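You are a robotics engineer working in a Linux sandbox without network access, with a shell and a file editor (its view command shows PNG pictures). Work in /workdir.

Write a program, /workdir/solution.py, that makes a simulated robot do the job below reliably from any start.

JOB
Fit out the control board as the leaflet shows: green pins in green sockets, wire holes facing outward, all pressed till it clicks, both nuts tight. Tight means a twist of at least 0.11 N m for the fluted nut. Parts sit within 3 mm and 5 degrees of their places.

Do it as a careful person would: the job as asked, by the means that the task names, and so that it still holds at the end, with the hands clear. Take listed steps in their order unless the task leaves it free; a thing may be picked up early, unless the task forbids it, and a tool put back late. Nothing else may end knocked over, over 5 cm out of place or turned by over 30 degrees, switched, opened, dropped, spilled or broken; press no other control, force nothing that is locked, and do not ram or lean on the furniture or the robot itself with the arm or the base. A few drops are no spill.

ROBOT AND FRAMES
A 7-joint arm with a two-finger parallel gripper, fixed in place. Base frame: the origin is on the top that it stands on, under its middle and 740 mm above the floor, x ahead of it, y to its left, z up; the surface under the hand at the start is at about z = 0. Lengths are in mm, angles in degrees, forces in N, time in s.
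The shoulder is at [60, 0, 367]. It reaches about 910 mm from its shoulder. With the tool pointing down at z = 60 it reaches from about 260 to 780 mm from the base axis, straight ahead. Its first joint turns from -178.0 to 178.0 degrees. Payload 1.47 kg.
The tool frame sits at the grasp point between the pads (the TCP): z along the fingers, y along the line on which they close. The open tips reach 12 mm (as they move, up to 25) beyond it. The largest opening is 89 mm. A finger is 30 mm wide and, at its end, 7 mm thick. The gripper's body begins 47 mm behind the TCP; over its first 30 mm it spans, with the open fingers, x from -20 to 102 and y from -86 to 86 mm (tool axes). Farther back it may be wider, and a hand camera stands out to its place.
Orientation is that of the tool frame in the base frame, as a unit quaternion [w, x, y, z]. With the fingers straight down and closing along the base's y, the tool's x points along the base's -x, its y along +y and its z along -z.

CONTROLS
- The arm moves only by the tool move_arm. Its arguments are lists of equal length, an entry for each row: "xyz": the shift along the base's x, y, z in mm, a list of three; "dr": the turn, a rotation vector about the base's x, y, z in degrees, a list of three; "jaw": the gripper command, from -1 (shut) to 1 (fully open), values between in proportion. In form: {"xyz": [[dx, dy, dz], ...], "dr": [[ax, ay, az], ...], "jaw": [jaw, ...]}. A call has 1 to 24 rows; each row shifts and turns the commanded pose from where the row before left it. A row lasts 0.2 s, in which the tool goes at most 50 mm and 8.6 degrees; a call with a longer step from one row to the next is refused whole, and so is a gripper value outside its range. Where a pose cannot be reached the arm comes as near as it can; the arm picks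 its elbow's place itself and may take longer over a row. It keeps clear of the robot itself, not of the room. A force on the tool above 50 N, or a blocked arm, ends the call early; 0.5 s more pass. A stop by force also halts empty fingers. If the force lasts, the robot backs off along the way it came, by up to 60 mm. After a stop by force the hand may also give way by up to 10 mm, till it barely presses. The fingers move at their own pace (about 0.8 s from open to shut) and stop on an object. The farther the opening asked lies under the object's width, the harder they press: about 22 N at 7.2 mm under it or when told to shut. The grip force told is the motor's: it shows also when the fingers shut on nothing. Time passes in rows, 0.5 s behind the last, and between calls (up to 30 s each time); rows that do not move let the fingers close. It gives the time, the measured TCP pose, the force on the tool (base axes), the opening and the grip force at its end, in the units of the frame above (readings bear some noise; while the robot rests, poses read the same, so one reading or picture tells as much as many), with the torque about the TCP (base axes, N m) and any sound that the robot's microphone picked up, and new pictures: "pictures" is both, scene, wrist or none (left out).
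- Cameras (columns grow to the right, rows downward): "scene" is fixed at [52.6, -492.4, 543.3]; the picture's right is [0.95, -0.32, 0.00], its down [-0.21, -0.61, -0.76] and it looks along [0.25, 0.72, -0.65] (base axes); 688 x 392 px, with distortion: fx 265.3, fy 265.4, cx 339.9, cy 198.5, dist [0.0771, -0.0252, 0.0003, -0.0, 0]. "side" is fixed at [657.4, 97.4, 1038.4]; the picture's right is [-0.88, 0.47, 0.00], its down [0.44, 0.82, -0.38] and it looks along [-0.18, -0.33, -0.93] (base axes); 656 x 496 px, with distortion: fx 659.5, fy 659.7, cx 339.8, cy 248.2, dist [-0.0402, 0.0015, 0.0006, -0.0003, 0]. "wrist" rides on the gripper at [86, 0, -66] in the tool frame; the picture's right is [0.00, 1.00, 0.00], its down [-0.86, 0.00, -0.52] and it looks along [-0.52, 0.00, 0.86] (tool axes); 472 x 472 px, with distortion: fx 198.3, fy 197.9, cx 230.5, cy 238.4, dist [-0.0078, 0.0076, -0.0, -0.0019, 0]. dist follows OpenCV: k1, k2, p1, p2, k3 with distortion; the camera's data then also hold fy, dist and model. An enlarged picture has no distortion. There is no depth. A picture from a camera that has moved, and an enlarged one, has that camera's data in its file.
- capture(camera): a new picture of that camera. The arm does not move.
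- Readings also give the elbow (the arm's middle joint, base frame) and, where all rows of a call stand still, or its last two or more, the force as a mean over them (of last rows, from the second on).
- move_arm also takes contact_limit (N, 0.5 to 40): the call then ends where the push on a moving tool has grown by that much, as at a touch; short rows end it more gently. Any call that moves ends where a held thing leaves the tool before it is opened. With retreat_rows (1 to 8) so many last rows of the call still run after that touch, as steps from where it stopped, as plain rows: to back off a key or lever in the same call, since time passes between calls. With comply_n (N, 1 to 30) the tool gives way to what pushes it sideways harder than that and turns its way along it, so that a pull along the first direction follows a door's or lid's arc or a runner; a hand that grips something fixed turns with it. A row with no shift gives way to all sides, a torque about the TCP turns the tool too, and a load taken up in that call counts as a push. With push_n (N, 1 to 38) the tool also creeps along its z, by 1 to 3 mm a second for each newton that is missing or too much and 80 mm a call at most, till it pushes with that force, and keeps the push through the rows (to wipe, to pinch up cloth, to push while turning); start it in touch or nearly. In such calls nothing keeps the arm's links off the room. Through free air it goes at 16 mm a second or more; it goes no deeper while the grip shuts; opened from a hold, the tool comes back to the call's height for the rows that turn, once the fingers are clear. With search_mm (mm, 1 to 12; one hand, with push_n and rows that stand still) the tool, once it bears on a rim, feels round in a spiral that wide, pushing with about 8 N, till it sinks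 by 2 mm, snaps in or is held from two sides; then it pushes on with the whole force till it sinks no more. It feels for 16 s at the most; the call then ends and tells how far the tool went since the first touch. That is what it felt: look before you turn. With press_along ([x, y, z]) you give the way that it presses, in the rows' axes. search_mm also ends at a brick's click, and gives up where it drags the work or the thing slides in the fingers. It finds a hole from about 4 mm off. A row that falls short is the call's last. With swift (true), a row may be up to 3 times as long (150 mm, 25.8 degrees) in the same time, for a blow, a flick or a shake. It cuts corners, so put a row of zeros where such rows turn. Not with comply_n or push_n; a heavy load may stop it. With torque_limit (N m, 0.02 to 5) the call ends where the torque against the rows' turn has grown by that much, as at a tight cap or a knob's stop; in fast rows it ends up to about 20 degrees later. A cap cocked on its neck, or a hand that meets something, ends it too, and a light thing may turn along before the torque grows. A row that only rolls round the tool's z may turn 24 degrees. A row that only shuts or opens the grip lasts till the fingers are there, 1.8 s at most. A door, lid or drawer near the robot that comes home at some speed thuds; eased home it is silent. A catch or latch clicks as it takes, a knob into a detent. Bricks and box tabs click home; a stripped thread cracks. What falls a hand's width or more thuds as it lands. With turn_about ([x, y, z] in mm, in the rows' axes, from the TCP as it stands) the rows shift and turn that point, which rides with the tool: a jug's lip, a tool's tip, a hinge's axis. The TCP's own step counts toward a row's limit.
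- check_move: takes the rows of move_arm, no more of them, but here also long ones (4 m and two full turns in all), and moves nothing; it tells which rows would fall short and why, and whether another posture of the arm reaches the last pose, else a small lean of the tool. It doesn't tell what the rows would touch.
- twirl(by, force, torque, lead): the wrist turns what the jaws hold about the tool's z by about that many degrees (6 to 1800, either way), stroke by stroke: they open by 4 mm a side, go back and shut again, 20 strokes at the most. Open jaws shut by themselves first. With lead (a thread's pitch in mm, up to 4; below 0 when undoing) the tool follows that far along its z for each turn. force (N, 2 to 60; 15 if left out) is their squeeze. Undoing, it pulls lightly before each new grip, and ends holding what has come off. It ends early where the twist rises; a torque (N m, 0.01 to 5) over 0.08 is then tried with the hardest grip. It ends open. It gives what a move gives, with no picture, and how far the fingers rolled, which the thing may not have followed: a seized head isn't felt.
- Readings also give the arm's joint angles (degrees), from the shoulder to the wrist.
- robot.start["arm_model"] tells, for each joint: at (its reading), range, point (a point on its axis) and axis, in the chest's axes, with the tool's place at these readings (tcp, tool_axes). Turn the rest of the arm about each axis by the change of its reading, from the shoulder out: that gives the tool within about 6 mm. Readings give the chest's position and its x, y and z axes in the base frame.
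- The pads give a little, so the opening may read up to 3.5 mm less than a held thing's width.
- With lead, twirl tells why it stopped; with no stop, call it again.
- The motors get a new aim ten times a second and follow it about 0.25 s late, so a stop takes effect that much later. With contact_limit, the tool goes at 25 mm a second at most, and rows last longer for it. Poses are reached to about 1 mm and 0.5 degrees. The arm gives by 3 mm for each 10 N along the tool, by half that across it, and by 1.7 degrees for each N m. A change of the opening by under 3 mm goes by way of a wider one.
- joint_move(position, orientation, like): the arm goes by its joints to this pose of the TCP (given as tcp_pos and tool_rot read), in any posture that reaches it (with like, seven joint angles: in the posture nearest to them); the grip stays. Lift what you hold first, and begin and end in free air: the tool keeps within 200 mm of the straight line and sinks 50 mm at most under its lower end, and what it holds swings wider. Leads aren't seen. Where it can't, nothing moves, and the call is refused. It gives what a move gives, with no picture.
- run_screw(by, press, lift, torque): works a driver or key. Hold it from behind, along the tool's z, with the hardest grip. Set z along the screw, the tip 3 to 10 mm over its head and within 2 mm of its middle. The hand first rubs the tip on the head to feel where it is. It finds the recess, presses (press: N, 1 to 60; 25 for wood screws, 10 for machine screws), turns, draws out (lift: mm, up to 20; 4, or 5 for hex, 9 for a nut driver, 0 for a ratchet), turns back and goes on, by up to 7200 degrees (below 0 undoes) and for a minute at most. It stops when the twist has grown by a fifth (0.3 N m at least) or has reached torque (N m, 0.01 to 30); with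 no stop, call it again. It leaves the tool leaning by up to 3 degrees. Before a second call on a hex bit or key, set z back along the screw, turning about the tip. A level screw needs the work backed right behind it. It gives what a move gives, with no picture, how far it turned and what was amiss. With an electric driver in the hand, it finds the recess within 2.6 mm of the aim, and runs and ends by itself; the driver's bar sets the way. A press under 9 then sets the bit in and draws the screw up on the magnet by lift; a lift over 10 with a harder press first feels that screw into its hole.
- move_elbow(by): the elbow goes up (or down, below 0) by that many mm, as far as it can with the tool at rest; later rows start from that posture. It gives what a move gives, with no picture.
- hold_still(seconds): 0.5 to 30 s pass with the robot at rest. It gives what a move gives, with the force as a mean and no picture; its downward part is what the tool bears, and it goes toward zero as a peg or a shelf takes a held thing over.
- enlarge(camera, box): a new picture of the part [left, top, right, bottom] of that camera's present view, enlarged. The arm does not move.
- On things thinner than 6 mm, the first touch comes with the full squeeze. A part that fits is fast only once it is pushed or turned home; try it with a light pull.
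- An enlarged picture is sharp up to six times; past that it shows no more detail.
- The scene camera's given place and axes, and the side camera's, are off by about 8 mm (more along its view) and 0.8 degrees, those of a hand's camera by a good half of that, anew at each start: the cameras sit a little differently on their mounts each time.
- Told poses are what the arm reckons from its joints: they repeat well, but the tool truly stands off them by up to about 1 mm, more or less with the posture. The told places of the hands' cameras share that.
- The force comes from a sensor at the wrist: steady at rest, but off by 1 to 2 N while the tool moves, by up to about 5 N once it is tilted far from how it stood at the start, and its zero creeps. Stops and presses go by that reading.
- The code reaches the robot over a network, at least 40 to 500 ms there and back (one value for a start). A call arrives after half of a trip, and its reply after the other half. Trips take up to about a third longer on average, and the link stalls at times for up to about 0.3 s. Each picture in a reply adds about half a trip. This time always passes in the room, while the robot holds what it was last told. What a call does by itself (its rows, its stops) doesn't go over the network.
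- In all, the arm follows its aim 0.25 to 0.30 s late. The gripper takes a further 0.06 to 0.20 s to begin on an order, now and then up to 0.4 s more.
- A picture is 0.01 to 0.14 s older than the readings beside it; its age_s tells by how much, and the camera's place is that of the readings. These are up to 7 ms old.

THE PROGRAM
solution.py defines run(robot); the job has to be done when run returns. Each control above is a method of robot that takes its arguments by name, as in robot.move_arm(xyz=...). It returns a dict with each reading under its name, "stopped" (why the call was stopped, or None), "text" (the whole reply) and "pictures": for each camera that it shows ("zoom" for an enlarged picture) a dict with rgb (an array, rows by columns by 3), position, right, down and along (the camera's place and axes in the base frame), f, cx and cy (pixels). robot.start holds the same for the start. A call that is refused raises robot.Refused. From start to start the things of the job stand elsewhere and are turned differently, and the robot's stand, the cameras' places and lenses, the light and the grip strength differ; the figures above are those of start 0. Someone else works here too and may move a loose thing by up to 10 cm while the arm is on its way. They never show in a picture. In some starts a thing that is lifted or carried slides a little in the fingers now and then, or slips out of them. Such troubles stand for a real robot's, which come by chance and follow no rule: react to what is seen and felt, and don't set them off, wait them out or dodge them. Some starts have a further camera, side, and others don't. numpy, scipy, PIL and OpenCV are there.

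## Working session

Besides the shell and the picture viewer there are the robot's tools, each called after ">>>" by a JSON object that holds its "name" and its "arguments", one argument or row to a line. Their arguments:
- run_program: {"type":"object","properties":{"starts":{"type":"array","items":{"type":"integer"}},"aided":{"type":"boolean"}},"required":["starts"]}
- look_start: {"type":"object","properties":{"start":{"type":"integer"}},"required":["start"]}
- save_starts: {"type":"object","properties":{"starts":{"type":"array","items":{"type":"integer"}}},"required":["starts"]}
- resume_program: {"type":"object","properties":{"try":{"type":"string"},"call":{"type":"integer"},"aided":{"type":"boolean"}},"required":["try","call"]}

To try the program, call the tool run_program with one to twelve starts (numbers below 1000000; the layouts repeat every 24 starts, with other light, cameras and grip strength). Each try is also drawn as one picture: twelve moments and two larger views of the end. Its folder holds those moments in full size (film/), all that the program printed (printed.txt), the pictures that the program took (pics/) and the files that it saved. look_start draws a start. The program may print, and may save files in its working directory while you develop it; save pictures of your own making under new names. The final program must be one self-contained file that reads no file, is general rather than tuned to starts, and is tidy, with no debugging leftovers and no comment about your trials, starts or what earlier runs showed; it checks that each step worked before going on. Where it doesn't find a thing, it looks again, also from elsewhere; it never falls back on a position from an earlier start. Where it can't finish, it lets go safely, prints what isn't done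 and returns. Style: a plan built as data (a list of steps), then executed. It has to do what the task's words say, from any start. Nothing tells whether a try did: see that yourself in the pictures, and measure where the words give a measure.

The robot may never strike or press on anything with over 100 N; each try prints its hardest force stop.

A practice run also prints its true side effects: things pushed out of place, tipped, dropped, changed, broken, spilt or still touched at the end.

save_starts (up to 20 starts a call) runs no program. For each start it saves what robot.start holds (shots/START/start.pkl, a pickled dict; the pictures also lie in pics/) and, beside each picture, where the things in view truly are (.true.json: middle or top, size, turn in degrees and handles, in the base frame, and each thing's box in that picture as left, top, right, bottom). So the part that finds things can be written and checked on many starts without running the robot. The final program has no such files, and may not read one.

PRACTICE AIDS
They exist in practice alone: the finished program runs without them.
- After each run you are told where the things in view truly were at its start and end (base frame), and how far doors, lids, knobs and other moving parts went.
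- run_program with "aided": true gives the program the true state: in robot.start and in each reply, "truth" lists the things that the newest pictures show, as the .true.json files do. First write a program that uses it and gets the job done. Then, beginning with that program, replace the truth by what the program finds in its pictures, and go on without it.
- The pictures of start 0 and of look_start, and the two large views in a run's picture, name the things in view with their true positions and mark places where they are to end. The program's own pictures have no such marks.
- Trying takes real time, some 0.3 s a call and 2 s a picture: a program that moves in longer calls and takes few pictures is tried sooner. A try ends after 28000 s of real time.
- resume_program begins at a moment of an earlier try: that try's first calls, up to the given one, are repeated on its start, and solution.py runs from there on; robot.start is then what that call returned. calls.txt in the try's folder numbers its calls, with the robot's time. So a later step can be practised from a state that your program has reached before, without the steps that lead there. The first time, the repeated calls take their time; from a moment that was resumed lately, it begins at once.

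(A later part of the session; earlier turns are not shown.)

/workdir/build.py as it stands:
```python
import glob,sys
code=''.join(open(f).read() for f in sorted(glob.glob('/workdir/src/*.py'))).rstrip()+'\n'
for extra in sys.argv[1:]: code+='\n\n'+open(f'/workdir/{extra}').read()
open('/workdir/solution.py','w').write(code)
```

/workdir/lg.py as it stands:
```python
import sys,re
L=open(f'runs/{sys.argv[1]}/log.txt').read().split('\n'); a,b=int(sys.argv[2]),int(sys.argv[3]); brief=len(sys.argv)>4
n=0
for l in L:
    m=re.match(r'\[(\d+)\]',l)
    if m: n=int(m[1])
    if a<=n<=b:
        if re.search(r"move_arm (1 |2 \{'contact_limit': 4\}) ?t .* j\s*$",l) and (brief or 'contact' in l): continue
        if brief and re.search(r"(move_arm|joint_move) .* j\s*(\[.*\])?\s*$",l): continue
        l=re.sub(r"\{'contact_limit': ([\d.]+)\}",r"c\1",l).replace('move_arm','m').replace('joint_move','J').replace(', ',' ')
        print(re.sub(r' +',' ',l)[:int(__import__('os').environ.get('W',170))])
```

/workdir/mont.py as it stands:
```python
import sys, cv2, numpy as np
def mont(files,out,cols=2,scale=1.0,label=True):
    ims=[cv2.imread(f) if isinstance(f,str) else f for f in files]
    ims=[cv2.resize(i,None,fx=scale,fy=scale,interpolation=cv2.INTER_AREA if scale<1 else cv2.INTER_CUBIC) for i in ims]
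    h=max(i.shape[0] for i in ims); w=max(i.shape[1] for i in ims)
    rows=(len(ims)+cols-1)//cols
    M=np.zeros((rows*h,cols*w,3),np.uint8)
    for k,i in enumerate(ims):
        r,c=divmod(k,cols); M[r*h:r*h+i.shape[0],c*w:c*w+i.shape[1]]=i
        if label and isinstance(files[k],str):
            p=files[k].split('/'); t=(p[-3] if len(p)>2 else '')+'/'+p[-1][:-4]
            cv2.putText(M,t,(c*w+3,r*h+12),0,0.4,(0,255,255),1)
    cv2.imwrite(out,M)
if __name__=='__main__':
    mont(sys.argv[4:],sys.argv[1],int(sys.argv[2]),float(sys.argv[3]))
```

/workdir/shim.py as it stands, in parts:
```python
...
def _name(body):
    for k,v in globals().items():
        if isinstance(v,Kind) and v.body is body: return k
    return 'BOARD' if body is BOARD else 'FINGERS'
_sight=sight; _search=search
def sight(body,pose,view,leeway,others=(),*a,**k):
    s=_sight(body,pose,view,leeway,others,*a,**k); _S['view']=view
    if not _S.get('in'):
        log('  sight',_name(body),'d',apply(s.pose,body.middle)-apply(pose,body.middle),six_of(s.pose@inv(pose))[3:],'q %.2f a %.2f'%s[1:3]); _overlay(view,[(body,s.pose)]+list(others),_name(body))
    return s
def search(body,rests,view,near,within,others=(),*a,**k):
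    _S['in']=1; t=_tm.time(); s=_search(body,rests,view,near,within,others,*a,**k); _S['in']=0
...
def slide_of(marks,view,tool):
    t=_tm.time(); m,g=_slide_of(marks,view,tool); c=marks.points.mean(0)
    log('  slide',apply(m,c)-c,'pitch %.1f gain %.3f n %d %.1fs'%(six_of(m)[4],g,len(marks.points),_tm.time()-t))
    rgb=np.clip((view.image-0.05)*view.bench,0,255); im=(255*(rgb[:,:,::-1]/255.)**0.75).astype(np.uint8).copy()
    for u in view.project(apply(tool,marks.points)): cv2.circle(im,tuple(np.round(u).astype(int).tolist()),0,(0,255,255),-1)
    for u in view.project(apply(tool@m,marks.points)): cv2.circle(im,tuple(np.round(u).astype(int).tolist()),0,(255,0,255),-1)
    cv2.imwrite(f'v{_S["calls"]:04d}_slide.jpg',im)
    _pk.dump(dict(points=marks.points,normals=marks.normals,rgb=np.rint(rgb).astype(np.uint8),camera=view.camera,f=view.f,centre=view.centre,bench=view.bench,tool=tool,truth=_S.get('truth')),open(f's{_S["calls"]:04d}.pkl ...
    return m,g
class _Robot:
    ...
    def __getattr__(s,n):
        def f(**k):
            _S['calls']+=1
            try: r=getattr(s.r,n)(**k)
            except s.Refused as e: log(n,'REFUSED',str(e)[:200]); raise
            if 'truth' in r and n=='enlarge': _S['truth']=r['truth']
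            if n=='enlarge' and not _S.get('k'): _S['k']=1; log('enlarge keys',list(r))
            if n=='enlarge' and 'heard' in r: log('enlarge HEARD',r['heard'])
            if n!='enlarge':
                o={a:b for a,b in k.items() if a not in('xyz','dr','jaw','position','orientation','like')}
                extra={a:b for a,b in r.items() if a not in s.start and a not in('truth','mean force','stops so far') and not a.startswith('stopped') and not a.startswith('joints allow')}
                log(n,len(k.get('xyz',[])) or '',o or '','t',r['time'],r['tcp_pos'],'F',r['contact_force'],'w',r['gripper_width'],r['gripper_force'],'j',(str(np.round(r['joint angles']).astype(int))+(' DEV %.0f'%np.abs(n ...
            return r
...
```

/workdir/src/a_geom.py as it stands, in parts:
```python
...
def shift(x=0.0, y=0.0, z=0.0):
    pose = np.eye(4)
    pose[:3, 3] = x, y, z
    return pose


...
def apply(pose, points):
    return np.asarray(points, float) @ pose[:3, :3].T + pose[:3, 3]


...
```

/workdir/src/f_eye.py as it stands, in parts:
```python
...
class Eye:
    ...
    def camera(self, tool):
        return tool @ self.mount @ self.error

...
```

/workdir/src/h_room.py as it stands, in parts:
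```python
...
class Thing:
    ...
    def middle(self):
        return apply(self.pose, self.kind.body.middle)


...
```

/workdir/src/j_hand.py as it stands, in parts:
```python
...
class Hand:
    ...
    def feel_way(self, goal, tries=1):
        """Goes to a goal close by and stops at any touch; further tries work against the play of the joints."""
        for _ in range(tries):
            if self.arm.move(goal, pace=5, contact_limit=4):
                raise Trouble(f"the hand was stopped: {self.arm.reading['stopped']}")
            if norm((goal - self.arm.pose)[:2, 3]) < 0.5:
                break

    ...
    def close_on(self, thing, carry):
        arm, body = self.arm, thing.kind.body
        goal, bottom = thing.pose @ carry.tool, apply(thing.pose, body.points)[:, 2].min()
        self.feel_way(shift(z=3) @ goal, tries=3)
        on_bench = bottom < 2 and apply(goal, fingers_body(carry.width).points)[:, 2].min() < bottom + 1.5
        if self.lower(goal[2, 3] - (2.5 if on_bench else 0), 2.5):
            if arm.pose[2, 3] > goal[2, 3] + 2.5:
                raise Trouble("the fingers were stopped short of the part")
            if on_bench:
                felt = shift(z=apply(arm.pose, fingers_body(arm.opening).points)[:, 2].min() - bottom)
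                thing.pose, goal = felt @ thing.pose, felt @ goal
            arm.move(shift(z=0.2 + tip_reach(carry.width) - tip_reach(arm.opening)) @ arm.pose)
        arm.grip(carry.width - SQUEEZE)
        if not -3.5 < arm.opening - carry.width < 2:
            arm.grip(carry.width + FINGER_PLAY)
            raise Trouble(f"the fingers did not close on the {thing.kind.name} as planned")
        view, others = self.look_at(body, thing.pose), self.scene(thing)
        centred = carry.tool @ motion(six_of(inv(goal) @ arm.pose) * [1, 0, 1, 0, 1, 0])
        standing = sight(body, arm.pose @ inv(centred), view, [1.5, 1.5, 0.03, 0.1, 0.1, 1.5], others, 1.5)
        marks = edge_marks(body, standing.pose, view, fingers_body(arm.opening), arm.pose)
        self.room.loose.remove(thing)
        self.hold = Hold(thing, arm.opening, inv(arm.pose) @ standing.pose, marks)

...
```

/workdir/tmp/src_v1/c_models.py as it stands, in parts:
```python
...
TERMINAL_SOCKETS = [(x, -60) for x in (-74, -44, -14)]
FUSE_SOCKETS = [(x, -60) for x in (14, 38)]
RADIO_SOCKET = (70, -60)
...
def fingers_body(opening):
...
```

View /workdir/tmp/m.png

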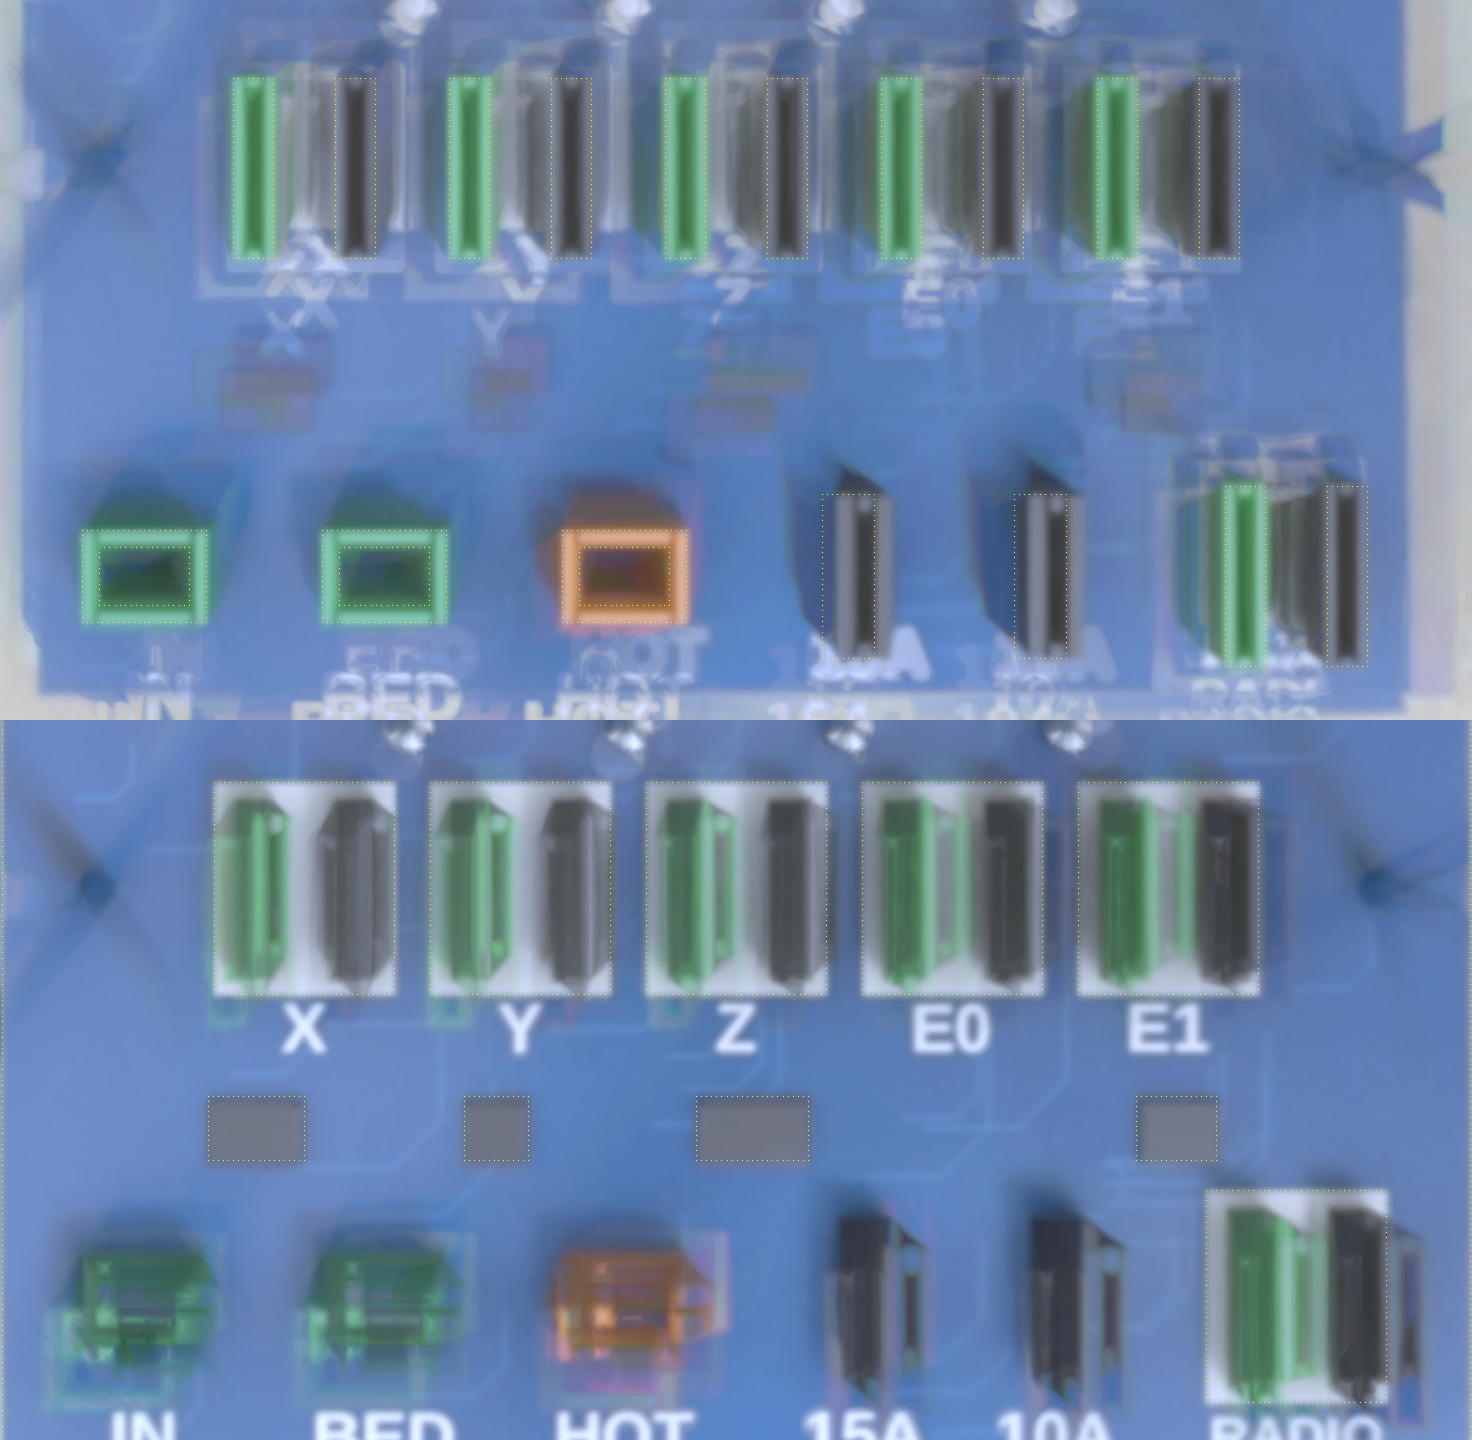

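```bash
cd /workdir && sed -i 's/FUSE_SOCKETS = \[(x, -60) for x in (14, 38)\]/FUSE_SOCKETS = [(x, -60) for x in (16, 40)]/' src/c_models.py; grep -E "c?'contact_limit': (9|14)|push_n|line_up|close_on|check_hold" runs/019_start0/log.txt | head -32 | sed 's/stopped in row \([0-9]*\): the force on the tool changed by as much as was asked.*as far al/STOP\1/' | cut -c1-200; R=runs/019_start0; ls $R | grep -E "v01[2-4]"
```

```text
[33] -- close_on vs plan [ 0.05 -0.31 -0.18  0.01 -0.11  0.02] marks 31 z 6.8 TRUE terminal block d [ 3.41  0.17 -0.87] yaw 101.0 tilt 90 4s
[38] -- check_hold  TRUE terminal block d [0.04 0.84 2.25] yaw -61.0 tilt 1 1s
[55] -- close_on vs plan [-0.14 -0.21 -0.49 -0.    0.44 -0.14] marks 284 z 0.5 TRUE terminal block d [ 1.67  1.21 -0.1 ] yaw -60.0 tilt 0 3s
[60] -- check_hold  TRUE terminal block d [ 0.46 -1.23 -0.85] yaw 176.0 tilt 0 1s
[63] -- check_hold  TRUE terminal block d [ 0.53 -1.3  -0.82] yaw 176.0 tilt 0 1s
[68] -- line_up home 45.6 13s
[69] move_arm 21 {'contact_limit': 9} t 110.8 [532.5, -210.2, 48.4] F [1.5, 2.6, 1.3] w 15.7 15.0 j  STOP15ong as the  
[70] -- check_hold  TRUE terminal block d [ 1.28 -1.11 -0.75] yaw 176.0 tilt 0 1s
[81] move_arm 23 {'contact_limit': 14} t 132.0 [532.2, -211.7, 63.9] F [-0.3, 0.7, 0.6] w 0.0 16.0 j  STOP22ong as the {'heard': 'snap'} 
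[97] -- close_on vs plan [ 0.45 -0.28 -0.09 -0.17 -0.18  0.64] marks 136 z 0.5 TRUE terminal block d [ 1.86 -0.61 -0.09] yaw -62.0 tilt 1 3s
[102] -- check_hold  TRUE terminal block d [-0.55  0.31  0.15] yaw 176.0 tilt 0 1s
[105] -- check_hold  TRUE terminal block d [ 0.13  0.39 -0.94] yaw 176.0 tilt 0 1s
[110] -- line_up home 51.9 12s
[111] move_arm 21 {'contact_limit': 9} t 178.1 [496.6, -209.2, 52.7] F [3.4, -0.3, 0.1] w 12.2 15.8 j  STOP18ong as the {'heard': 'snap'} 
[129] -- close_on vs plan [ 1.11 -0.12  0.28  0.04  0.24  0.13] marks 134 z 0.5 TRUE terminal block d [ 2.2   1.59 -0.1 ] yaw -133.0 tilt 0 3s
[138] -- check_hold  TRUE terminal block d [ 3.12 -0.04 -1.2 ] yaw 176.0 tilt 0 1s
[141] -- check_hold  TRUE terminal block d [ 2.7   0.52 -1.44] yaw 176.0 tilt 0 1s
[143] -- line_up home 47.0 20s
[144] move_arm 20 {'contact_limit': 9} t 248.2 [469.4, -207.9, 55.4] F [-0.3, 0.4, 1.2] w 12.2 14.9 j  STOP9ong as the   
[145] -- check_hold  TRUE terminal block d [ 2.46  0.32 -0.75] yaw 176.0 tilt 0 1s
[146] move_arm 4 {'push_n': 9, 'search_mm': 3, 'press_along': [0, 0, -1]} t 253.1 [467.1, -207.1, 47.6] F [0.7, 0.4, 0.5] w 12.2 15.1 j  stopped in row 4: it sank and bears again, or is held from two 
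[162] -- close_on vs plan [ 0.08 -0.23 -0.24  0.   -0.02 -0.25] marks 233 z 2.7 TRUE flat fuse d [1.32 0.26 0.3 ] yaw -100.0 tilt 90 3s
[168] -- check_hold  TRUE flat fuse d [0.55 0.53 0.29] yaw -152.0 tilt 90 1s
[187] -- close_on vs plan [ 0.58 -0.09 -0.14  0.3  -0.   -0.17] marks 91 z 42.5 TRUE flat fuse d [ 0.79  0.83 -0.53] yaw -67.0 tilt 90 3s
[194] -- check_hold  TRUE flat fuse d [ 0.55  0.34 -0.28] yaw -4.0 tilt 0 1s
[197] -- check_hold  TRUE flat fuse d [ 1.02  0.37 -0.02] yaw -4.0 tilt 0 1s
[200] -- line_up home 52.5 13s
[201] move_arm 19 {'contact_limit': 9} t 337.4 [444.3, -205.2, 53.0] F [1.8, -0.2, 0.3] w 18.9 19.1 j  STOP16ong as the  
[202] -- check_hold  TRUE flat fuse d [ 0.6   0.62 -0.34] yaw -4.0 tilt 0 1s
[212] move_arm 23 {'contact_limit': 14} t 358.7 [445.8, -206.4, 58.2] F [0.2, 0.4, 4.7] w 0.0 15.9 j  STOP21ong as the  
[229] -- close_on vs plan [ 0.97  0.53  0.    0.01 -0.16  0.13] marks 48 z 17.1 TRUE flat fuse d [ 3.99 -0.91 -1.53] yaw -4.0 tilt 9 3s
[234] -- check_hold  TRUE flat fuse d [ 3.89 -0.61 -2.09] yaw -3.0 tilt 6 1s
v0122_ORANGE_TERMINAL.jpg
v0122_s_ORANGE_TERMINAL.jpg
v0124_ORANGE_TERMINAL.jpg
v0129_ORANGE_TERMINAL.jpg
v0138_slide.jpg
v0139_BOARD.jpg
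v0141_slide.jpg
v0142_BOARD.jpg
v0145_slide.jpg
```

```bash
cd /workdir && W=220 python3 lg.py 019_start0 0 56 b | sed 's/stopped in row.*//' ; W=220 python3 lg.py 019_start0 118 132 | sed 's/stopped in row.*//'; R=runs/019_start0; python3 mont.py tmp/m.png 4 0.9 $(ls $R/v00[0-4]*TERM*jpg | grep -v _s_ | head -8) $R/v0122_ORANGE_TERMINAL.jpg $R/v0124_ORANGE_TERMINAL.jpg $R/v0129_ORANGE_TERMINAL.jpg $R/v0141_slide.jpg
```

```text
[3] -- choose terminal block in IN: at [481.25 -73.18 12.09] lean 0/0 w 11.9 area 196 0s
[7] enlarge keys ['stopped' 'text' '5.98 times; it has an f cx and cy of its own' 'truth' 'pictures']
[7] sight GREEN_TERMINAL d [-0.5 1.02 -0. ] [ 0. -0. 0.38] q 0.77 a 0.89
[7] search GREEN_TERMINAL 1 at [480.77 -72.25 11.99] yaw 101 tilt 0 q 0.79 a 0.89 0.2s
[7] sight GREEN_TERMINAL d [-0.06 -0.78 -1.31] [-0.49 0.8 0.12] q 0.85 a 0.90
[7] -- look_again flip q 0.77/0.48 a 0.89/0.71 yaw 101 TRUE terminal block d [ 1.25 0.17 -0.09] yaw 101.0 tilt 0 1s
[9] sight GREEN_TERMINAL d [ 0.27 -0.16 0. ] [0. 0. 0.03] q 0.00 a -1.00
[9] !! look_again TROUBLE the green terminal block is not where it was expected
[9] !! attempt TROUBLE the green terminal block is not where it was expected
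[15] sight BOARD d [ 0.2 0.02 -0.35] [-0.09 0.01 -0.03] q 0.78 a 0.71
[20] search GREEN_TERMINAL 5 at [559.26 -65.54 6.49] yaw 102 tilt 90 q 0.62 a 0.96 0.4s
[20] -- seek green terminal block 3s
[20] -- recover 8s
[20] -- choose terminal block in IN: at [559.26 -65.54 6.49] lean 30/60 w 15.4 area 52 STAGE 0s
[24] sight GREEN_TERMINAL d [ 0.36 0.1 -0. ] [-0. 0. -0.79] q 0.71 a 0.85
[24] search GREEN_TERMINAL 1 at [573.64 -63.37 12.11] yaw -78 tilt 0 q 0.28 a 0.38 0.3s
[24] sight GREEN_TERMINAL d [-1.54 -0.35 -1.5 ] [-0.01 -0.8 -0.41] q 0.85 a 0.87
[24] -- look_again flip q 0.85/0.50 a 0.87/0.55 yaw 101 TRUE terminal block d [1.91 0.8 1.01] yaw 101.0 tilt 90 1s
[26] sight GREEN_TERMINAL d [-0.26 -0.06 0. ] [-0. 0. 0.36] q 0.83 a 0.80
[26] -- look_again flip q 0.83/0.46 a 0.80/0.50 yaw 101 TRUE terminal block d [2.17 0.86 1.01] yaw 101.0 tilt 90 1s
[30] m 8 c2.5 t 45.7 [572.1 -63.5 29.0] F [0.1 0.6 0.5] w 22.1 0.2 j 
[33] sight GREEN_TERMINAL d [-1.32 0.06 0. ] [ 0. -0. -0.02] q 0.16 a 0.06
[33] -- close_on vs plan [ 0.05 -0.31 -0.18 0.01 -0.11 0.02] marks 31 z 6.8 TRUE terminal block d [ 3.41 0.17 -0.87] yaw 101.0 tilt 90 4s
[38] slide [0.67 0. 0.6 ] pitch 13.5 gain 0.020 n 31 0.1s
[38] -- check_hold TRUE terminal block d [0.04 0.84 2.25] yaw -61.0 tilt 1 1s
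[41] m 15 c2.5 t 66.9 [478.9 20.2 25.4] F [0.5 0.4 0.7] w 15.7 16.5 j 
[45] sight GREEN_TERMINAL d [-1.62 -0.23 -0. ] [ 0. 0. -0.22] q 0.83 a 0.93
[45] search GREEN_TERMINAL 1 at [457.48 8.51 11.98] yaw -60 tilt 0 q 0.84 a 0.93 0.2s
[45] sight GREEN_TERMINAL d [-0.53 -0.37 -1.04] [-0.19 -0.12 0.02] q 0.86 a 0.93
[45] -- look_again flip q 0.83/0.47 a 0.93/0.54 yaw -60 TRUE terminal block d [ 1.45 0.44 -0.1 ] yaw -60.0 tilt 0 1s
[45] -- set_down 11s
[45] -- choose terminal block in IN: at [457.55 8.56 12.1 ] lean 0/0 w 15.4 area 154 0s
[49] sight GREEN_TERMINAL d [ 0.08 -0.12 -0. ] [ 0. -0. 0.38] q 0.80 a 0.88
[49] search GREEN_TERMINAL 1 at [457.77 8.51 11.89] yaw -60 tilt 0 q 0.83 a 0.89 0.2s
[49] sight GREEN_TERMINAL d [ 0.7 0.32 -1.44] [-0.21 -0.33 -0.5 ] q 0.87 a 0.90
[49] -- look_again flip q 0.80/0.49 a 0.88/0.58 yaw -60 TRUE terminal block d [ 1.37 0.56 -0.1 ] yaw -60.0 tilt 0 1s
[51] sight GREEN_TERMINAL d [-0.3 -0.4 -0. ] [-0. 0. -0.46] q 0.75 a 0.84
[51] -- look_again flip q 0.75/0.53 a 0.84/0.54 yaw -60 TRUE terminal block d [ 1.67 0.96 -0.1 ] yaw -60.0 tilt 0 1s
[55] sight GREEN_TERMINAL d [-0. -0.25 -0. ] [-0. 0. 0.14] q 0.58 a 0.74
[55] -- close_on vs plan [-0.14 -0.21 -0.49 -0. 0.44 -0.14] marks 284 z 0.5 TRUE terminal block d [ 1.67 1.21 -0.1 ] yaw -60.0 tilt 0 3s
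[118] m 24 t 188.9 [415.6 -116.2 167.9] F [0.5 0.4 -0.2] w 19.2 0.1 j 
[119] m 24 t 194.3 [333.3 -62.2 145.1] F [0.9 0.5 -0.2] w 19.2 0.1 j 
[120] m 15 t 198.9 [278.2 -60.8 118.1] F [0.3 0.3 0.0] w 19.2 0.2 j 
[121] m 1 t 199.8 [278.3 -60.8 118.1] F [0.2 0.3 0.2] w 19.2 0.1 j 
[122] sight ORANGE_TERMINAL d [-0.74 -0.62 -0. ] [0. 0. 0.02] q 0.85 a 0.86
[122] search ORANGE_TERMINAL 1 at [291.16 -45.7 12.02] yaw -133 tilt 0 q 0.86 a 0.86 0.2s
[122] sight ORANGE_TERMINAL d [ 0.74 0.86 -1.08] [ 1.16 -0.58 0.23] q 0.89 a 0.86
[122] -- look_again flip q 0.85/0.66 a 0.86/0.70 yaw -133 TRUE terminal block d [ 0.89 0.76 -0.1 ] yaw -133.0 tilt 0 1s
[123] m 14 c4 t 203.8 [283.3 -54.1 57.8] F [0.3 0.7 -0.1] w 19.2 0.0 j 
[124] sight ORANGE_TERMINAL d [-0.32 -0.29 -0. ] [0. 0. 0.] q 0.78 a 0.77
[124] -- look_again flip q 0.78/0.61 a 0.77/0.67 yaw -133 TRUE terminal block d [ 1.21 1.05 -0.1 ] yaw -133.0 tilt 0 1s
[125] m 7 c4 t 206.3 [288.6 -50.3 32.8] F [0.4 0.2 0.0] w 19.2 0.1 j 
[127] m 5 c2.5 t 209.0 [288.1 -49.1 30.9] F [0.4 0.2 0.1] w 19.2 0.1 j 
[128] m 1 t 210.3 [288.0 -49.0 30.8] F [0.4 0.3 -0.2] w 12.2 14.2 j 
[129] sight ORANGE_TERMINAL d [-0.65 -0.87 -0. ] [-0.01 0. -0.14] q 0.48 a 0.70
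[129] -- close_on vs plan [ 1.11 -0.12 0.28 0.04 0.24 0.13] marks 134 z 0.5 TRUE terminal block d [ 2.2 1.59 -0.1 ] yaw -133.0 tilt 0 3s
[130] m 6 c8 t 212.4 [287.8 -48.6 50.6] F [0.5 0.2 -0.3] w 12.2 14.3 j 
[131] m 6 t 215.1 [275.6 -62.2 118.8] F [0.6 0.2 -0.2] w 12.2 14.6 j 
[132] J REFUSED it found no way there; nothing moved
```

View /workdir/tmp/m.png

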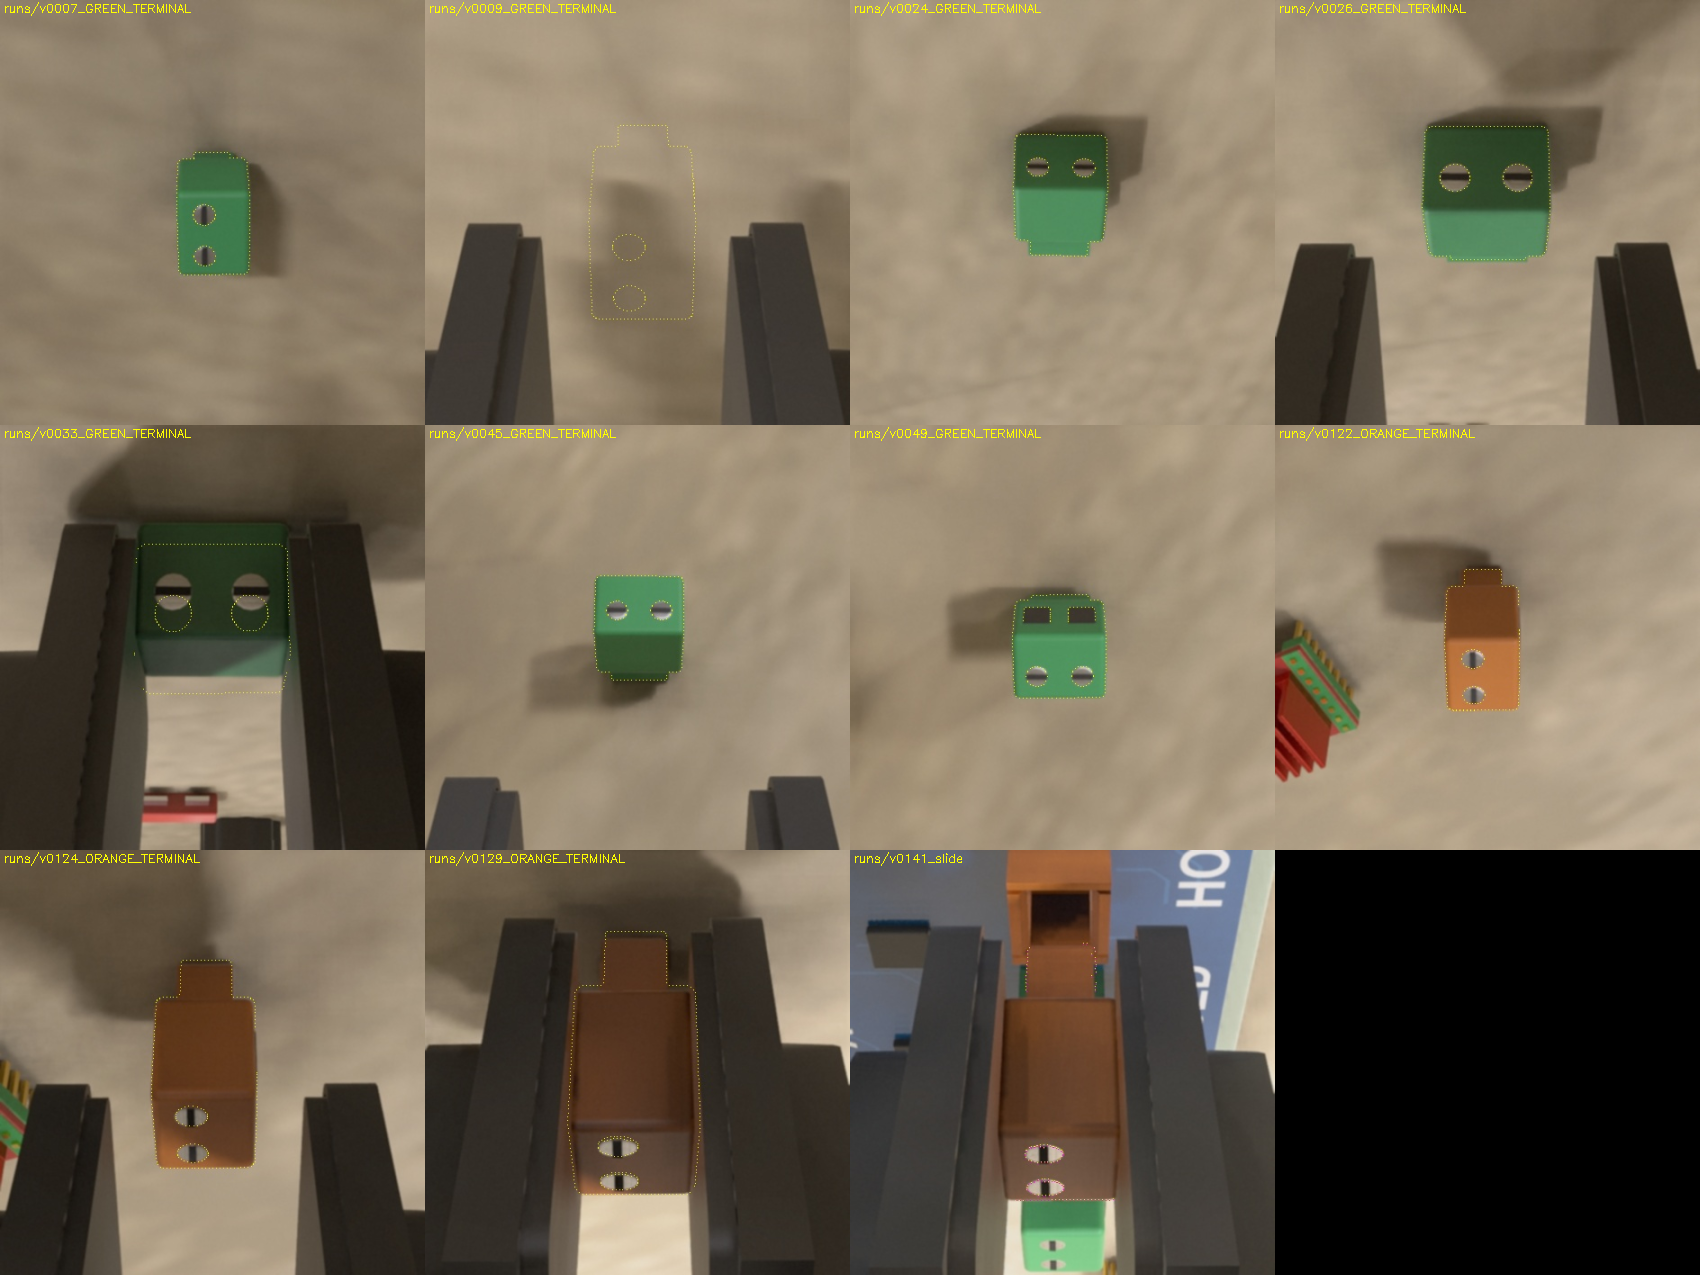

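```bash
cd /workdir && ls runs/019_start1/pics | sed -n 7,14p; df -h /workdir | tail -1; du -sh runs; python3 - <<'E'
p='src/j_hand.py'; s=open(p).read()
s=s.replace("""        goal, bottom = thing.pose @ carry.tool, apply(thing.pose, body.points)[:, 2].min()
        self.feel_way(shift(z=3) @ goal, tries=3)""","""        goal, bottom = thing.pose @ carry.tool, apply(thing.pose, body.points)[:, 2].min()
        line_of_sight = self.eye.camera(arm.pose)[:3, 3] - thing.middle()
        self.feel_way(shift(z=3) @ goal, tries=3)""")
s=s.replace("""                felt = shift(z=apply(arm.pose, fingers_body(arm.opening).points)[:, 2].min() - bottom)
""","""                higher = apply(arm.pose, fingers_body(arm.opening).points)[:, 2].min() - bottom
                felt = shift(*line_of_sight * higher / line_of_sight[2])
""")
open(p,'w').write(s)
s=open('shim.py').read()
s=s.replace("""    s=_sight(body,pose,view,leeway,others,*a,**k); _S['view']=view
    if not _S.get('in'):
""","""    s=_sight(body,pose,view,leeway,others,*a,**k); _S['view']=view
    if not _S.get('in'):
        import sys; fr=sys._getframe(1); me=fr.f_locals.get('self'); arm=getattr(me,'arm',None)
        with open('sights.pkl','ab') as fh: _pk.dump(dict(call=_S['calls'],who=fr.f_code.co_name,name=_name(body),prior=pose,pose=s.pose,q=s.quality,a=s.agreement,leeway=leeway,camera=view.camera,bench=view.bench,tool=arm and arm.pose,opening=arm and arm.opening),fh)
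""")
s=s.replace("rgb=np.rint(rgb).astype(np.uint8),","")
s=s.replace("(r['stopped'] or '')[:140]","(r['stopped'] or '').replace('the force on the tool changed by as much as was asked','TOUCH').split('; the commanded')[0][:140]")
open('shim.py','w').write(s)
E
python3 build.py shim.py; python3 -c "import solution"
```

```text
009_zoom.json
009_zoom.png
012_zoom.json
012_zoom.png
018_zoom.json
018_zoom.png
024_zoom.json
024_zoom.png
/dev/vda        252G  3.7G   78G   5% /
1.9G	runs
```

>>> {"name": "run_program", "arguments": {
  "starts": [0,1,2,4],
  "aided": true
}}

```text
start 0: the program ran to its end; ended at 1725 s after 1078 calls; force stops 0; side effects: none; picture: runs/020_start0/film.png
truly, at the start (base frame, mm): control board middle [455.0, -267.0, 31.0], turned 176.0 degrees; tall spacer middle [569.0, -123.0, 16.0], turned 70.0 degrees; tall spacer middle [766.0, -412.0, 16.0], turned -148.0 degrees; fan bracket middle [285.0, -295.0, 7.0], turned -92.0 degrees; axis driver middle [648.0, -263.0, 11.0], turned 144.0 degrees; axis driver middle [646.0, -83.0, 11.0], turned 150.0 degrees; axis driver middle [710.0, -171.0, 11.0], turned 11.0 degrees; extruder driver middle [649.0, -199.0, 11.0], turned -46.0 degrees; extruder driver middle [329.0, -57.0, 11.0], turned -19.0 degrees; radio module middle [593.0, -348.0, 7.0], turned 104.0 degrees; terminal block middle [112.0, -177.0, 12.0], turned -62.0 degrees; terminal block middle [482.0, -72.0, 12.0], turned 101.0 degrees; terminal block middle [292.0, -45.0, 12.0], turned -133.0 degrees; flat fuse middle [217.0, -253.0, 3.0], turned -57.0 degrees; flat fuse middle [410.0, -84.0, 3.0], turned -171.0 degrees; fluted nut middle [126.0, -321.0, 6.0], turned -53.0 degrees
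truly, at the end (base frame, mm): control board middle [452.0, -267.0, 31.0], turned 176.0 degrees; tall spacer middle [532.0, -263.0, 32.0], turned 38.0 degrees; tall spacer middle [373.0, -251.0, 32.0], turned -143.0 degrees; fan bracket middle [452.0, -258.0, 54.0], turned -4.0 degrees; axis driver middle [479.0, -259.0, 29.0], turned 176.0 degrees; axis driver middle [506.0, -261.0, 29.0], turned 175.0 degrees; axis driver middle [452.0, -257.0, 29.0], turned 176.0 degrees; extruder driver middle [426.0, -255.0, 29.0], turned 176.0 degrees; extruder driver middle [399.0, -253.0, 29.0], turned 176.0 degrees; radio module middle [386.0, -201.0, 26.0], turned 176.0 degrees; terminal block middle [500.0, -209.0, 28.0], turned 176.0 degrees; terminal block middle [530.0, -212.0, 28.0], turned 176.0 degrees; terminal block middle [470.0, -207.0, 28.0], turned 176.0 degrees; flat fuse middle [440.0, -206.0, 28.0], turned -4.0 degrees; flat fuse middle [416.0, -204.0, 28.0], turned -4.0 degrees; fluted nut middle [532.0, -263.0, 63.0], turned -44.0 degrees
driver in Z: the part is not seen in its place
driver in Z: the axis driver did not come up with the hand
first nut: the hand was stopped: stopped in row 4: the force on the tool changed by as much as was asked; the commanded pose now lies on the row's line, as far along as the tool got
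first nut: the fluted nut did not come up with the hand
first nut: the fluted nut is not where it was expected
first nut: the hand was stopped: stopped in row 3: the force on the tool changed by as much as was asked; the commanded pose now lies on the row's line, as far along as the tool got
first nut: the hand was stopped: stopped in row 3: the force on the tool changed by as much as was asked; the commanded pose now lies on the row's line, as far along as the tool got
first nut: the hand was stopped: stopped in row 3: the force on the tool changed by as much as was asked; the commanded pose now lies on the row's line, as far along as the tool got
first nut: the hand was stopped: stopped in row 17: the force on the tool changed by as much as was asked; the commanded pose now lies on the row's line, as far along as the tool got
first nut: the hand was stopped: stopped in row 3: the force on the tool changed by as much as was asked; the commanded pose now lies on the row's line, as far along as the tool got
Stopped: first nut failed 8 times.
Not done: first nut, second nut, fan
real 1237 s

start 1: the program ran to its end; ended at 1427 s after 937 calls; force stops 0; side effects: none; picture: runs/020_start1/film.png
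truly, at the start (base frame, mm): control board middle [497.0, -333.0, 31.0], turned 177.0 degrees; tall spacer middle [660.0, -336.0, 16.0], turned 76.0 degrees; tall spacer middle [612.0, -101.0, 16.0], turned -170.0 degrees; fan bracket middle [337.0, -342.0, 7.0], turned -93.0 degrees; axis driver middle [647.0, -267.0, 11.0], turned 148.0 degrees; axis driver middle [741.0, -359.0, 11.0], turned -122.0 degrees; axis driver middle [637.0, -186.0, 11.0], turned 101.0 degrees; extruder driver middle [699.0, -156.0, 11.0], turned 7.0 degrees; extruder driver middle [658.0, -47.0, 11.0], turned -164.0 degrees; radio module middle [724.0, -287.0, 7.0], turned -161.0 degrees; terminal block middle [207.0, -251.0, 12.0], turned -122.0 degrees; terminal block middle [393.0, -160.0, 12.0], turned 118.0 degrees; terminal block middle [588.0, -147.0, 12.0], turned 119.0 degrees; flat fuse middle [363.0, -21.0, 3.0], turned -20.0 degrees; flat fuse middle [544.0, -172.0, 3.0], turned -106.0 degrees; fluted nut middle [156.0, -205.0, 6.0], turned 75.0 degrees
truly, at the end (base frame, mm): control board middle [499.0, -334.0, 31.0], turned 177.0 degrees; tall spacer middle [660.0, -336.0, 16.0], turned 76.0 degrees; tall spacer middle [612.0, -101.0, 16.0], turned -170.0 degrees; fan bracket middle [337.0, -342.0, 7.0], turned -93.0 degrees; axis driver middle [526.0, -325.0, 29.0], turned 176.0 degrees; axis driver middle [499.0, -324.0, 29.0], turned 177.0 degrees; axis driver middle [553.0, -326.0, 29.0], turned 177.0 degrees; extruder driver middle [446.0, -321.0, 29.0], turned 177.0 degrees; extruder driver middle [472.0, -322.0, 29.0], turned 177.0 degrees; radio module middle [726.0, -284.0, 7.0], turned -160.0 degrees; terminal block middle [546.0, -275.0, 28.0],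 turned 177.0 degrees; terminal block middle [576.0, -277.0, 28.0], turned 177.0 degrees; terminal block middle [516.0, -273.0, 28.0], turned 177.0 degrees; flat fuse middle [486.0, -272.0, 28.0], turned -3.0 degrees; flat fuse middle [462.0, -271.0, 27.0], turned -4.0 degrees; fluted nut middle [156.0, -205.0, 6.0], turned 75.0 degrees
terminal block in HOT: the orange terminal block is not where it was expected
radio module: the hand was stopped: stopped in row 3: the force on the tool changed by as much as was asked; the commanded pose now lies on the row's line, as far along as the tool got
radio module: the hand was stopped: stopped in row 2: the force on the tool changed by as much as was asked; the commanded pose now lies on the row's line, as far along as the tool got
radio module: the hand was stopped: stopped in row 3: the force on the tool changed by as much as was asked; the commanded pose now lies on the row's line, as far along as the tool got
radio module: the hand was stopped: stopped in row 2: the force on the tool changed by as much as was asked; the commanded pose now lies on the row's line, as far along as the tool got
radio module: the hand was stopped: stopped in row 3: the force on the tool changed by as much as was asked; the commanded pose now lies on the row's line, as far along as the tool got
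radio module: the hand was stopped: stopped in row 2: the force on the tool changed by as much as was asked; the commanded pose now lies on the row's line, as far along as the tool got
radio module: the hand was stopped: stopped in row 2: the force on the tool changed by as much as was asked; the commanded pose now lies on the row's line, as far along as the tool got
radio module: the hand was stopped: stopped in row 3: the force on the tool changed by as much as was asked; the commanded pose now lies on the row's line, as far along as the tool got
Stopped: radio module failed 8 times.
Not done: radio module, first spacer, second spacer, fan bracket, first nut, second nut, fan
real 990 s

start 2: the program ran to its end; ended at 849 s after 530 calls; force stops 0; side effects: none; picture: runs/020_start2/film.png
truly, at the start (base frame, mm): control board middle [278.0, 411.0, 31.0], turned -83.0 degrees; tall spacer middle [341.0, 698.0, 16.0], turned -126.0 degrees; tall spacer middle [343.0, 631.0, 16.0], turned 167.0 degrees; fan bracket middle [345.0, 235.0, 7.0], turned -2.0 degrees; axis driver middle [320.0, 753.0, 11.0], turned -112.0 degrees; axis driver middle [76.0, 521.0, 11.0], turned -86.0 degrees; axis driver middle [403.0, 553.0, 11.0], turned -44.0 degrees; extruder driver middle [315.0, 586.0, 11.0], turned 72.0 degrees; extruder driver middle [138.0, 585.0, 11.0], turned 111.0 degrees; radio module middle [190.0, 747.0, 7.0], turned 136.0 degrees; terminal block middle [292.0, 102.0, 12.0], turned -44.0 degrees; terminal block middle [64.0, 220.0, 12.0], turned -89.0 degrees; terminal block middle [272.0, 183.0, 12.0], turned 70.0 degrees; flat fuse middle [140.0, 503.0, 3.0], turned -97.0 degrees; flat fuse middle [102.0, 282.0, 3.0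], turned 163.0 degrees; fluted nut middle [377.0, 67.0, 6.0], turned -72.0 degrees
truly, at the end (base frame, mm): control board middle [278.0, 410.0, 31.0], turned -83.0 degrees; tall spacer middle [341.0, 698.0, 16.0], turned -126.0 degrees; tall spacer middle [343.0, 631.0, 16.0], turned 167.0 degrees; fan bracket middle [345.0, 235.0, 7.0], turned -2.0 degrees; axis driver middle [268.0, 409.0, 29.0], turned -83.0 degrees; axis driver middle [262.0, 463.0, 29.0], turned -83.0 degrees; axis driver middle [265.0, 436.0, 29.0], turned -83.0 degrees; extruder driver middle [275.0, 356.0, 29.0], turned -83.0 degrees; extruder driver middle [272.0, 382.0, 29.0], turned -83.0 degrees; radio module middle [190.0, 747.0, 7.0], turned 136.0 degrees; terminal block middle [208.0, 476.0, 28.0], turned -83.0 degrees; terminal block middle [64.0, 220.0, 12.0], turned -89.0 degrees; terminal block middle [272.0, 183.0, 12.0], turned 70.0 degrees; flat fuse middle [140.0, 503.0, 3.0], turned -97.0 degrees; flat fuse middle [102.0, 282.0, 3.0], turned 163.0 degrees; fluted nut middle [377.0, 67.0, 6.0], turned -72.0 degrees
driver in Z: the part did not click home
terminal block in BED: the green terminal block is not where it was expected
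terminal block in BED: the green terminal block is not where it was expected
terminal block in BED: the green terminal block is not where it was expected
terminal block in BED: the green terminal block is not where it was expected
terminal block in BED: the green terminal block is not where it was expected
terminal block in BED: the green terminal block is not where it was expected
terminal block in BED: the green terminal block is not where it was expected
terminal block in BED: the green terminal block is not where it was expected
Stopped: terminal block in BED failed 8 times.
Not done: terminal block in BED, terminal block in HOT, fuse in 15A, fuse in 10A, radio module, first spacer, second spacer, fan bracket, first nut, second nut, fan
real 539 s

start 4: the program ran to its end; ended at 1627 s after 860 calls; force stops 0; side effects: none; picture: runs/020_start4/film.png
truly, at the start (base frame, mm): control board middle [450.0, -263.0, 31.0], turned 180.0 degrees; tall spacer middle [522.0, -92.0, 16.0], turned 18.0 degrees; tall spacer middle [661.0, -312.0, 16.0], turned -108.0 degrees; fan bracket middle [303.0, -291.0, 7.0], turned -89.0 degrees; axis driver middle [542.0, -138.0, 11.0], turned 53.0 degrees; axis driver middle [619.0, -255.0, 11.0], turned 81.0 degrees; axis driver middle [461.0, -384.0, 11.0], turned 25.0 degrees; extruder driver middle [689.0, -181.0, 11.0], turned -78.0 degrees; extruder driver middle [624.0, -364.0, 11.0], turned -35.0 degrees; radio module middle [760.0, -198.0, 7.0], turned 105.0 degrees; terminal block middle [415.0, -112.0, 12.0], turned 104.0 degrees; terminal block middle [569.0, -101.0, 12.0], turned -28.0 degrees; terminal block middle [248.0, -103.0, 12.0], turned -6.0 degrees; flat fuse middle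 [478.0, -91.0, 3.0], turned -108.0 degrees; flat fuse middle [347.0, -112.0, 3.0], turned 67.0 degrees; fluted nut middle [217.0, -260.0, 6.0], turned -113.0 degrees
truly, at the end (base frame, mm): control board middle [448.0, -262.0, 31.0], turned -180.0 degrees; tall spacer middle [528.0, -251.0, 32.0], turned -14.0 degrees; tall spacer middle [368.0, -252.0, 32.0], turned -102.0 degrees; fan bracket middle [448.0, -252.0, 54.0], turned 0.0 degrees; axis driver middle [502.0, -252.0, 29.0], turned 180.0 degrees; axis driver middle [475.0, -252.0, 29.0], turned -179.0 degrees; axis driver middle [448.0, -252.0, 29.0], turned -180.0 degrees; extruder driver middle [421.0, -252.0, 29.0], turned 180.0 degrees; extruder driver middle [394.0, -252.0, 29.0], turned -180.0 degrees; radio module middle [378.0, -202.0, 26.0], turned -180.0 degrees; terminal block middle [492.0, -201.0, 28.0], turned -179.0 degrees; terminal block middle [522.0, -201.0, 29.0], turned -180.0 degrees; terminal block middle [462.0, -201.0, 28.0], turned -179.0 degrees; flat fuse middle [432.0, -201.0, 28.0], turned 0.0 degrees; flat fuse middle [408.0, -202.0, 28.0], turned 0.0 degrees; fluted nut middle [528.0, -251.0, 61.0], turned -124.0 degrees
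driver in Y: the axis driver is not where it was expected
The board is fitted out.
real 1236 s
```

```bash
cd /workdir; for s in 0 1 2 4; do echo == $s; grep -E "TROUBLE|DONE" runs/020_start$s/log.txt | grep -v "attempt TROUBLE" | sed 's/-- attempt//; s/: stopped in row.*//' | awk '{printf "%s; ", $0}' | cut -c1-1500; echo; done
```

```text
== 0
[192]  DONE driver in X 34s; [218]  DONE driver in Y 39s; [312]  DONE driver in Z 40s; [343]  DONE driver in E0 34s; [373]  DONE driver in E1 35s; [414]  DONE terminal block in IN 50s; [455]  DONE terminal block in BED 42s; [492]  DONE terminal block in HOT 37s; [561]  DONE fuse in 15A 71s; [632]  DONE fuse in 10A 78s; [662]  DONE radio module 48s; [693]  DONE first spacer 41s; [732]  DONE second spacer 62s; [763]  DONE fan bracket 50s; [837] !! look_again TROUBLE the fluted nut is not where it was expected; [922] !! line_up TROUBLE the hand was stopped; [959] !! line_up TROUBLE the hand was stopped; [995] !! line_up TROUBLE the hand was stopped; [1027] !! line_up TROUBLE the hand was stopped; [1065] !! line_up TROUBLE the hand was stopped; 

== 1
[205]  DONE driver in X 34s; [233]  DONE driver in Y 39s; [264]  DONE driver in Z 35s; [291]  DONE driver in E0 32s; [319]  DONE driver in E1 34s; [358]  DONE terminal block in IN 40s; [397]  DONE terminal block in BED 42s; [403] !! look_again TROUBLE the orange terminal block is not where it was expected; [504]  DONE terminal block in HOT 91s; [570]  DONE fuse in 15A 65s; [642]  DONE fuse in 10A 73s; [664] !! line_up TROUBLE the hand was stopped; [703] !! line_up TROUBLE the hand was stopped; [740] !! line_up TROUBLE the hand was stopped; [778] !! line_up TROUBLE the hand was stopped; [813] !! line_up TROUBLE the hand was stopped; [851] !! line_up TROUBLE the hand was stopped; [889]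 !! line_up TROUBLE the hand was stopped; [924] !! line_up TROUBLE the hand was stopped; 

== 2
[201]  DONE driver in X 34s; [228]  DONE driver in Y 37s; [269] !! press_home TROUBLE the part did not click home; [308]  DONE driver in Z 44s; [335]  DONE driver in E0 33s; [363]  DONE driver in E1 34s; [401]  DONE terminal block in IN 41s; [407] !! look_again TROUBLE the green terminal block is not where it was expected; [424] !! look_again TROUBLE the green terminal block is not where it was expected; [441] !! look_again TROUBLE the green terminal block is not where it was expected; [458] !! look_again TROUBLE the green terminal block is not where it was expected; [475] !! look_again TROUBLE the green terminal block is not where it was expected; [492] !! look_again TROUBLE the green terminal block is not where it was expected; [509] !! look_again TROUBLE the green terminal block is not where it was expected; [526] !! look_again TROUBLE the green terminal block is not where it was expected; 

== 4
[212]  DONE driver in X 35s; [218] !! look_again TROUBLE the axis driver is not where it was expected; [258]  DONE driver in Y 37s; [289]  DONE driver in Z 35s; [318]  DONE driver in E0 39s; [348]  DONE driver in E1 33s; [389]  DONE terminal block in IN 45s; [428]  DONE terminal block in BED 38s; [468]  DONE terminal block in HOT 40s; [544]  DONE fuse in 15A 89s; [611]  DONE fuse in 10A 74s; [666]  DONE radio module 78s; [697]  DONE first spacer 40s; [725]  DONE second spacer 37s; [755]  DONE fan bracket 46s; [793]  DONE first nut 171s; [832]  DONE second nut 226s; [858]  DONE fan 29s; 
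```

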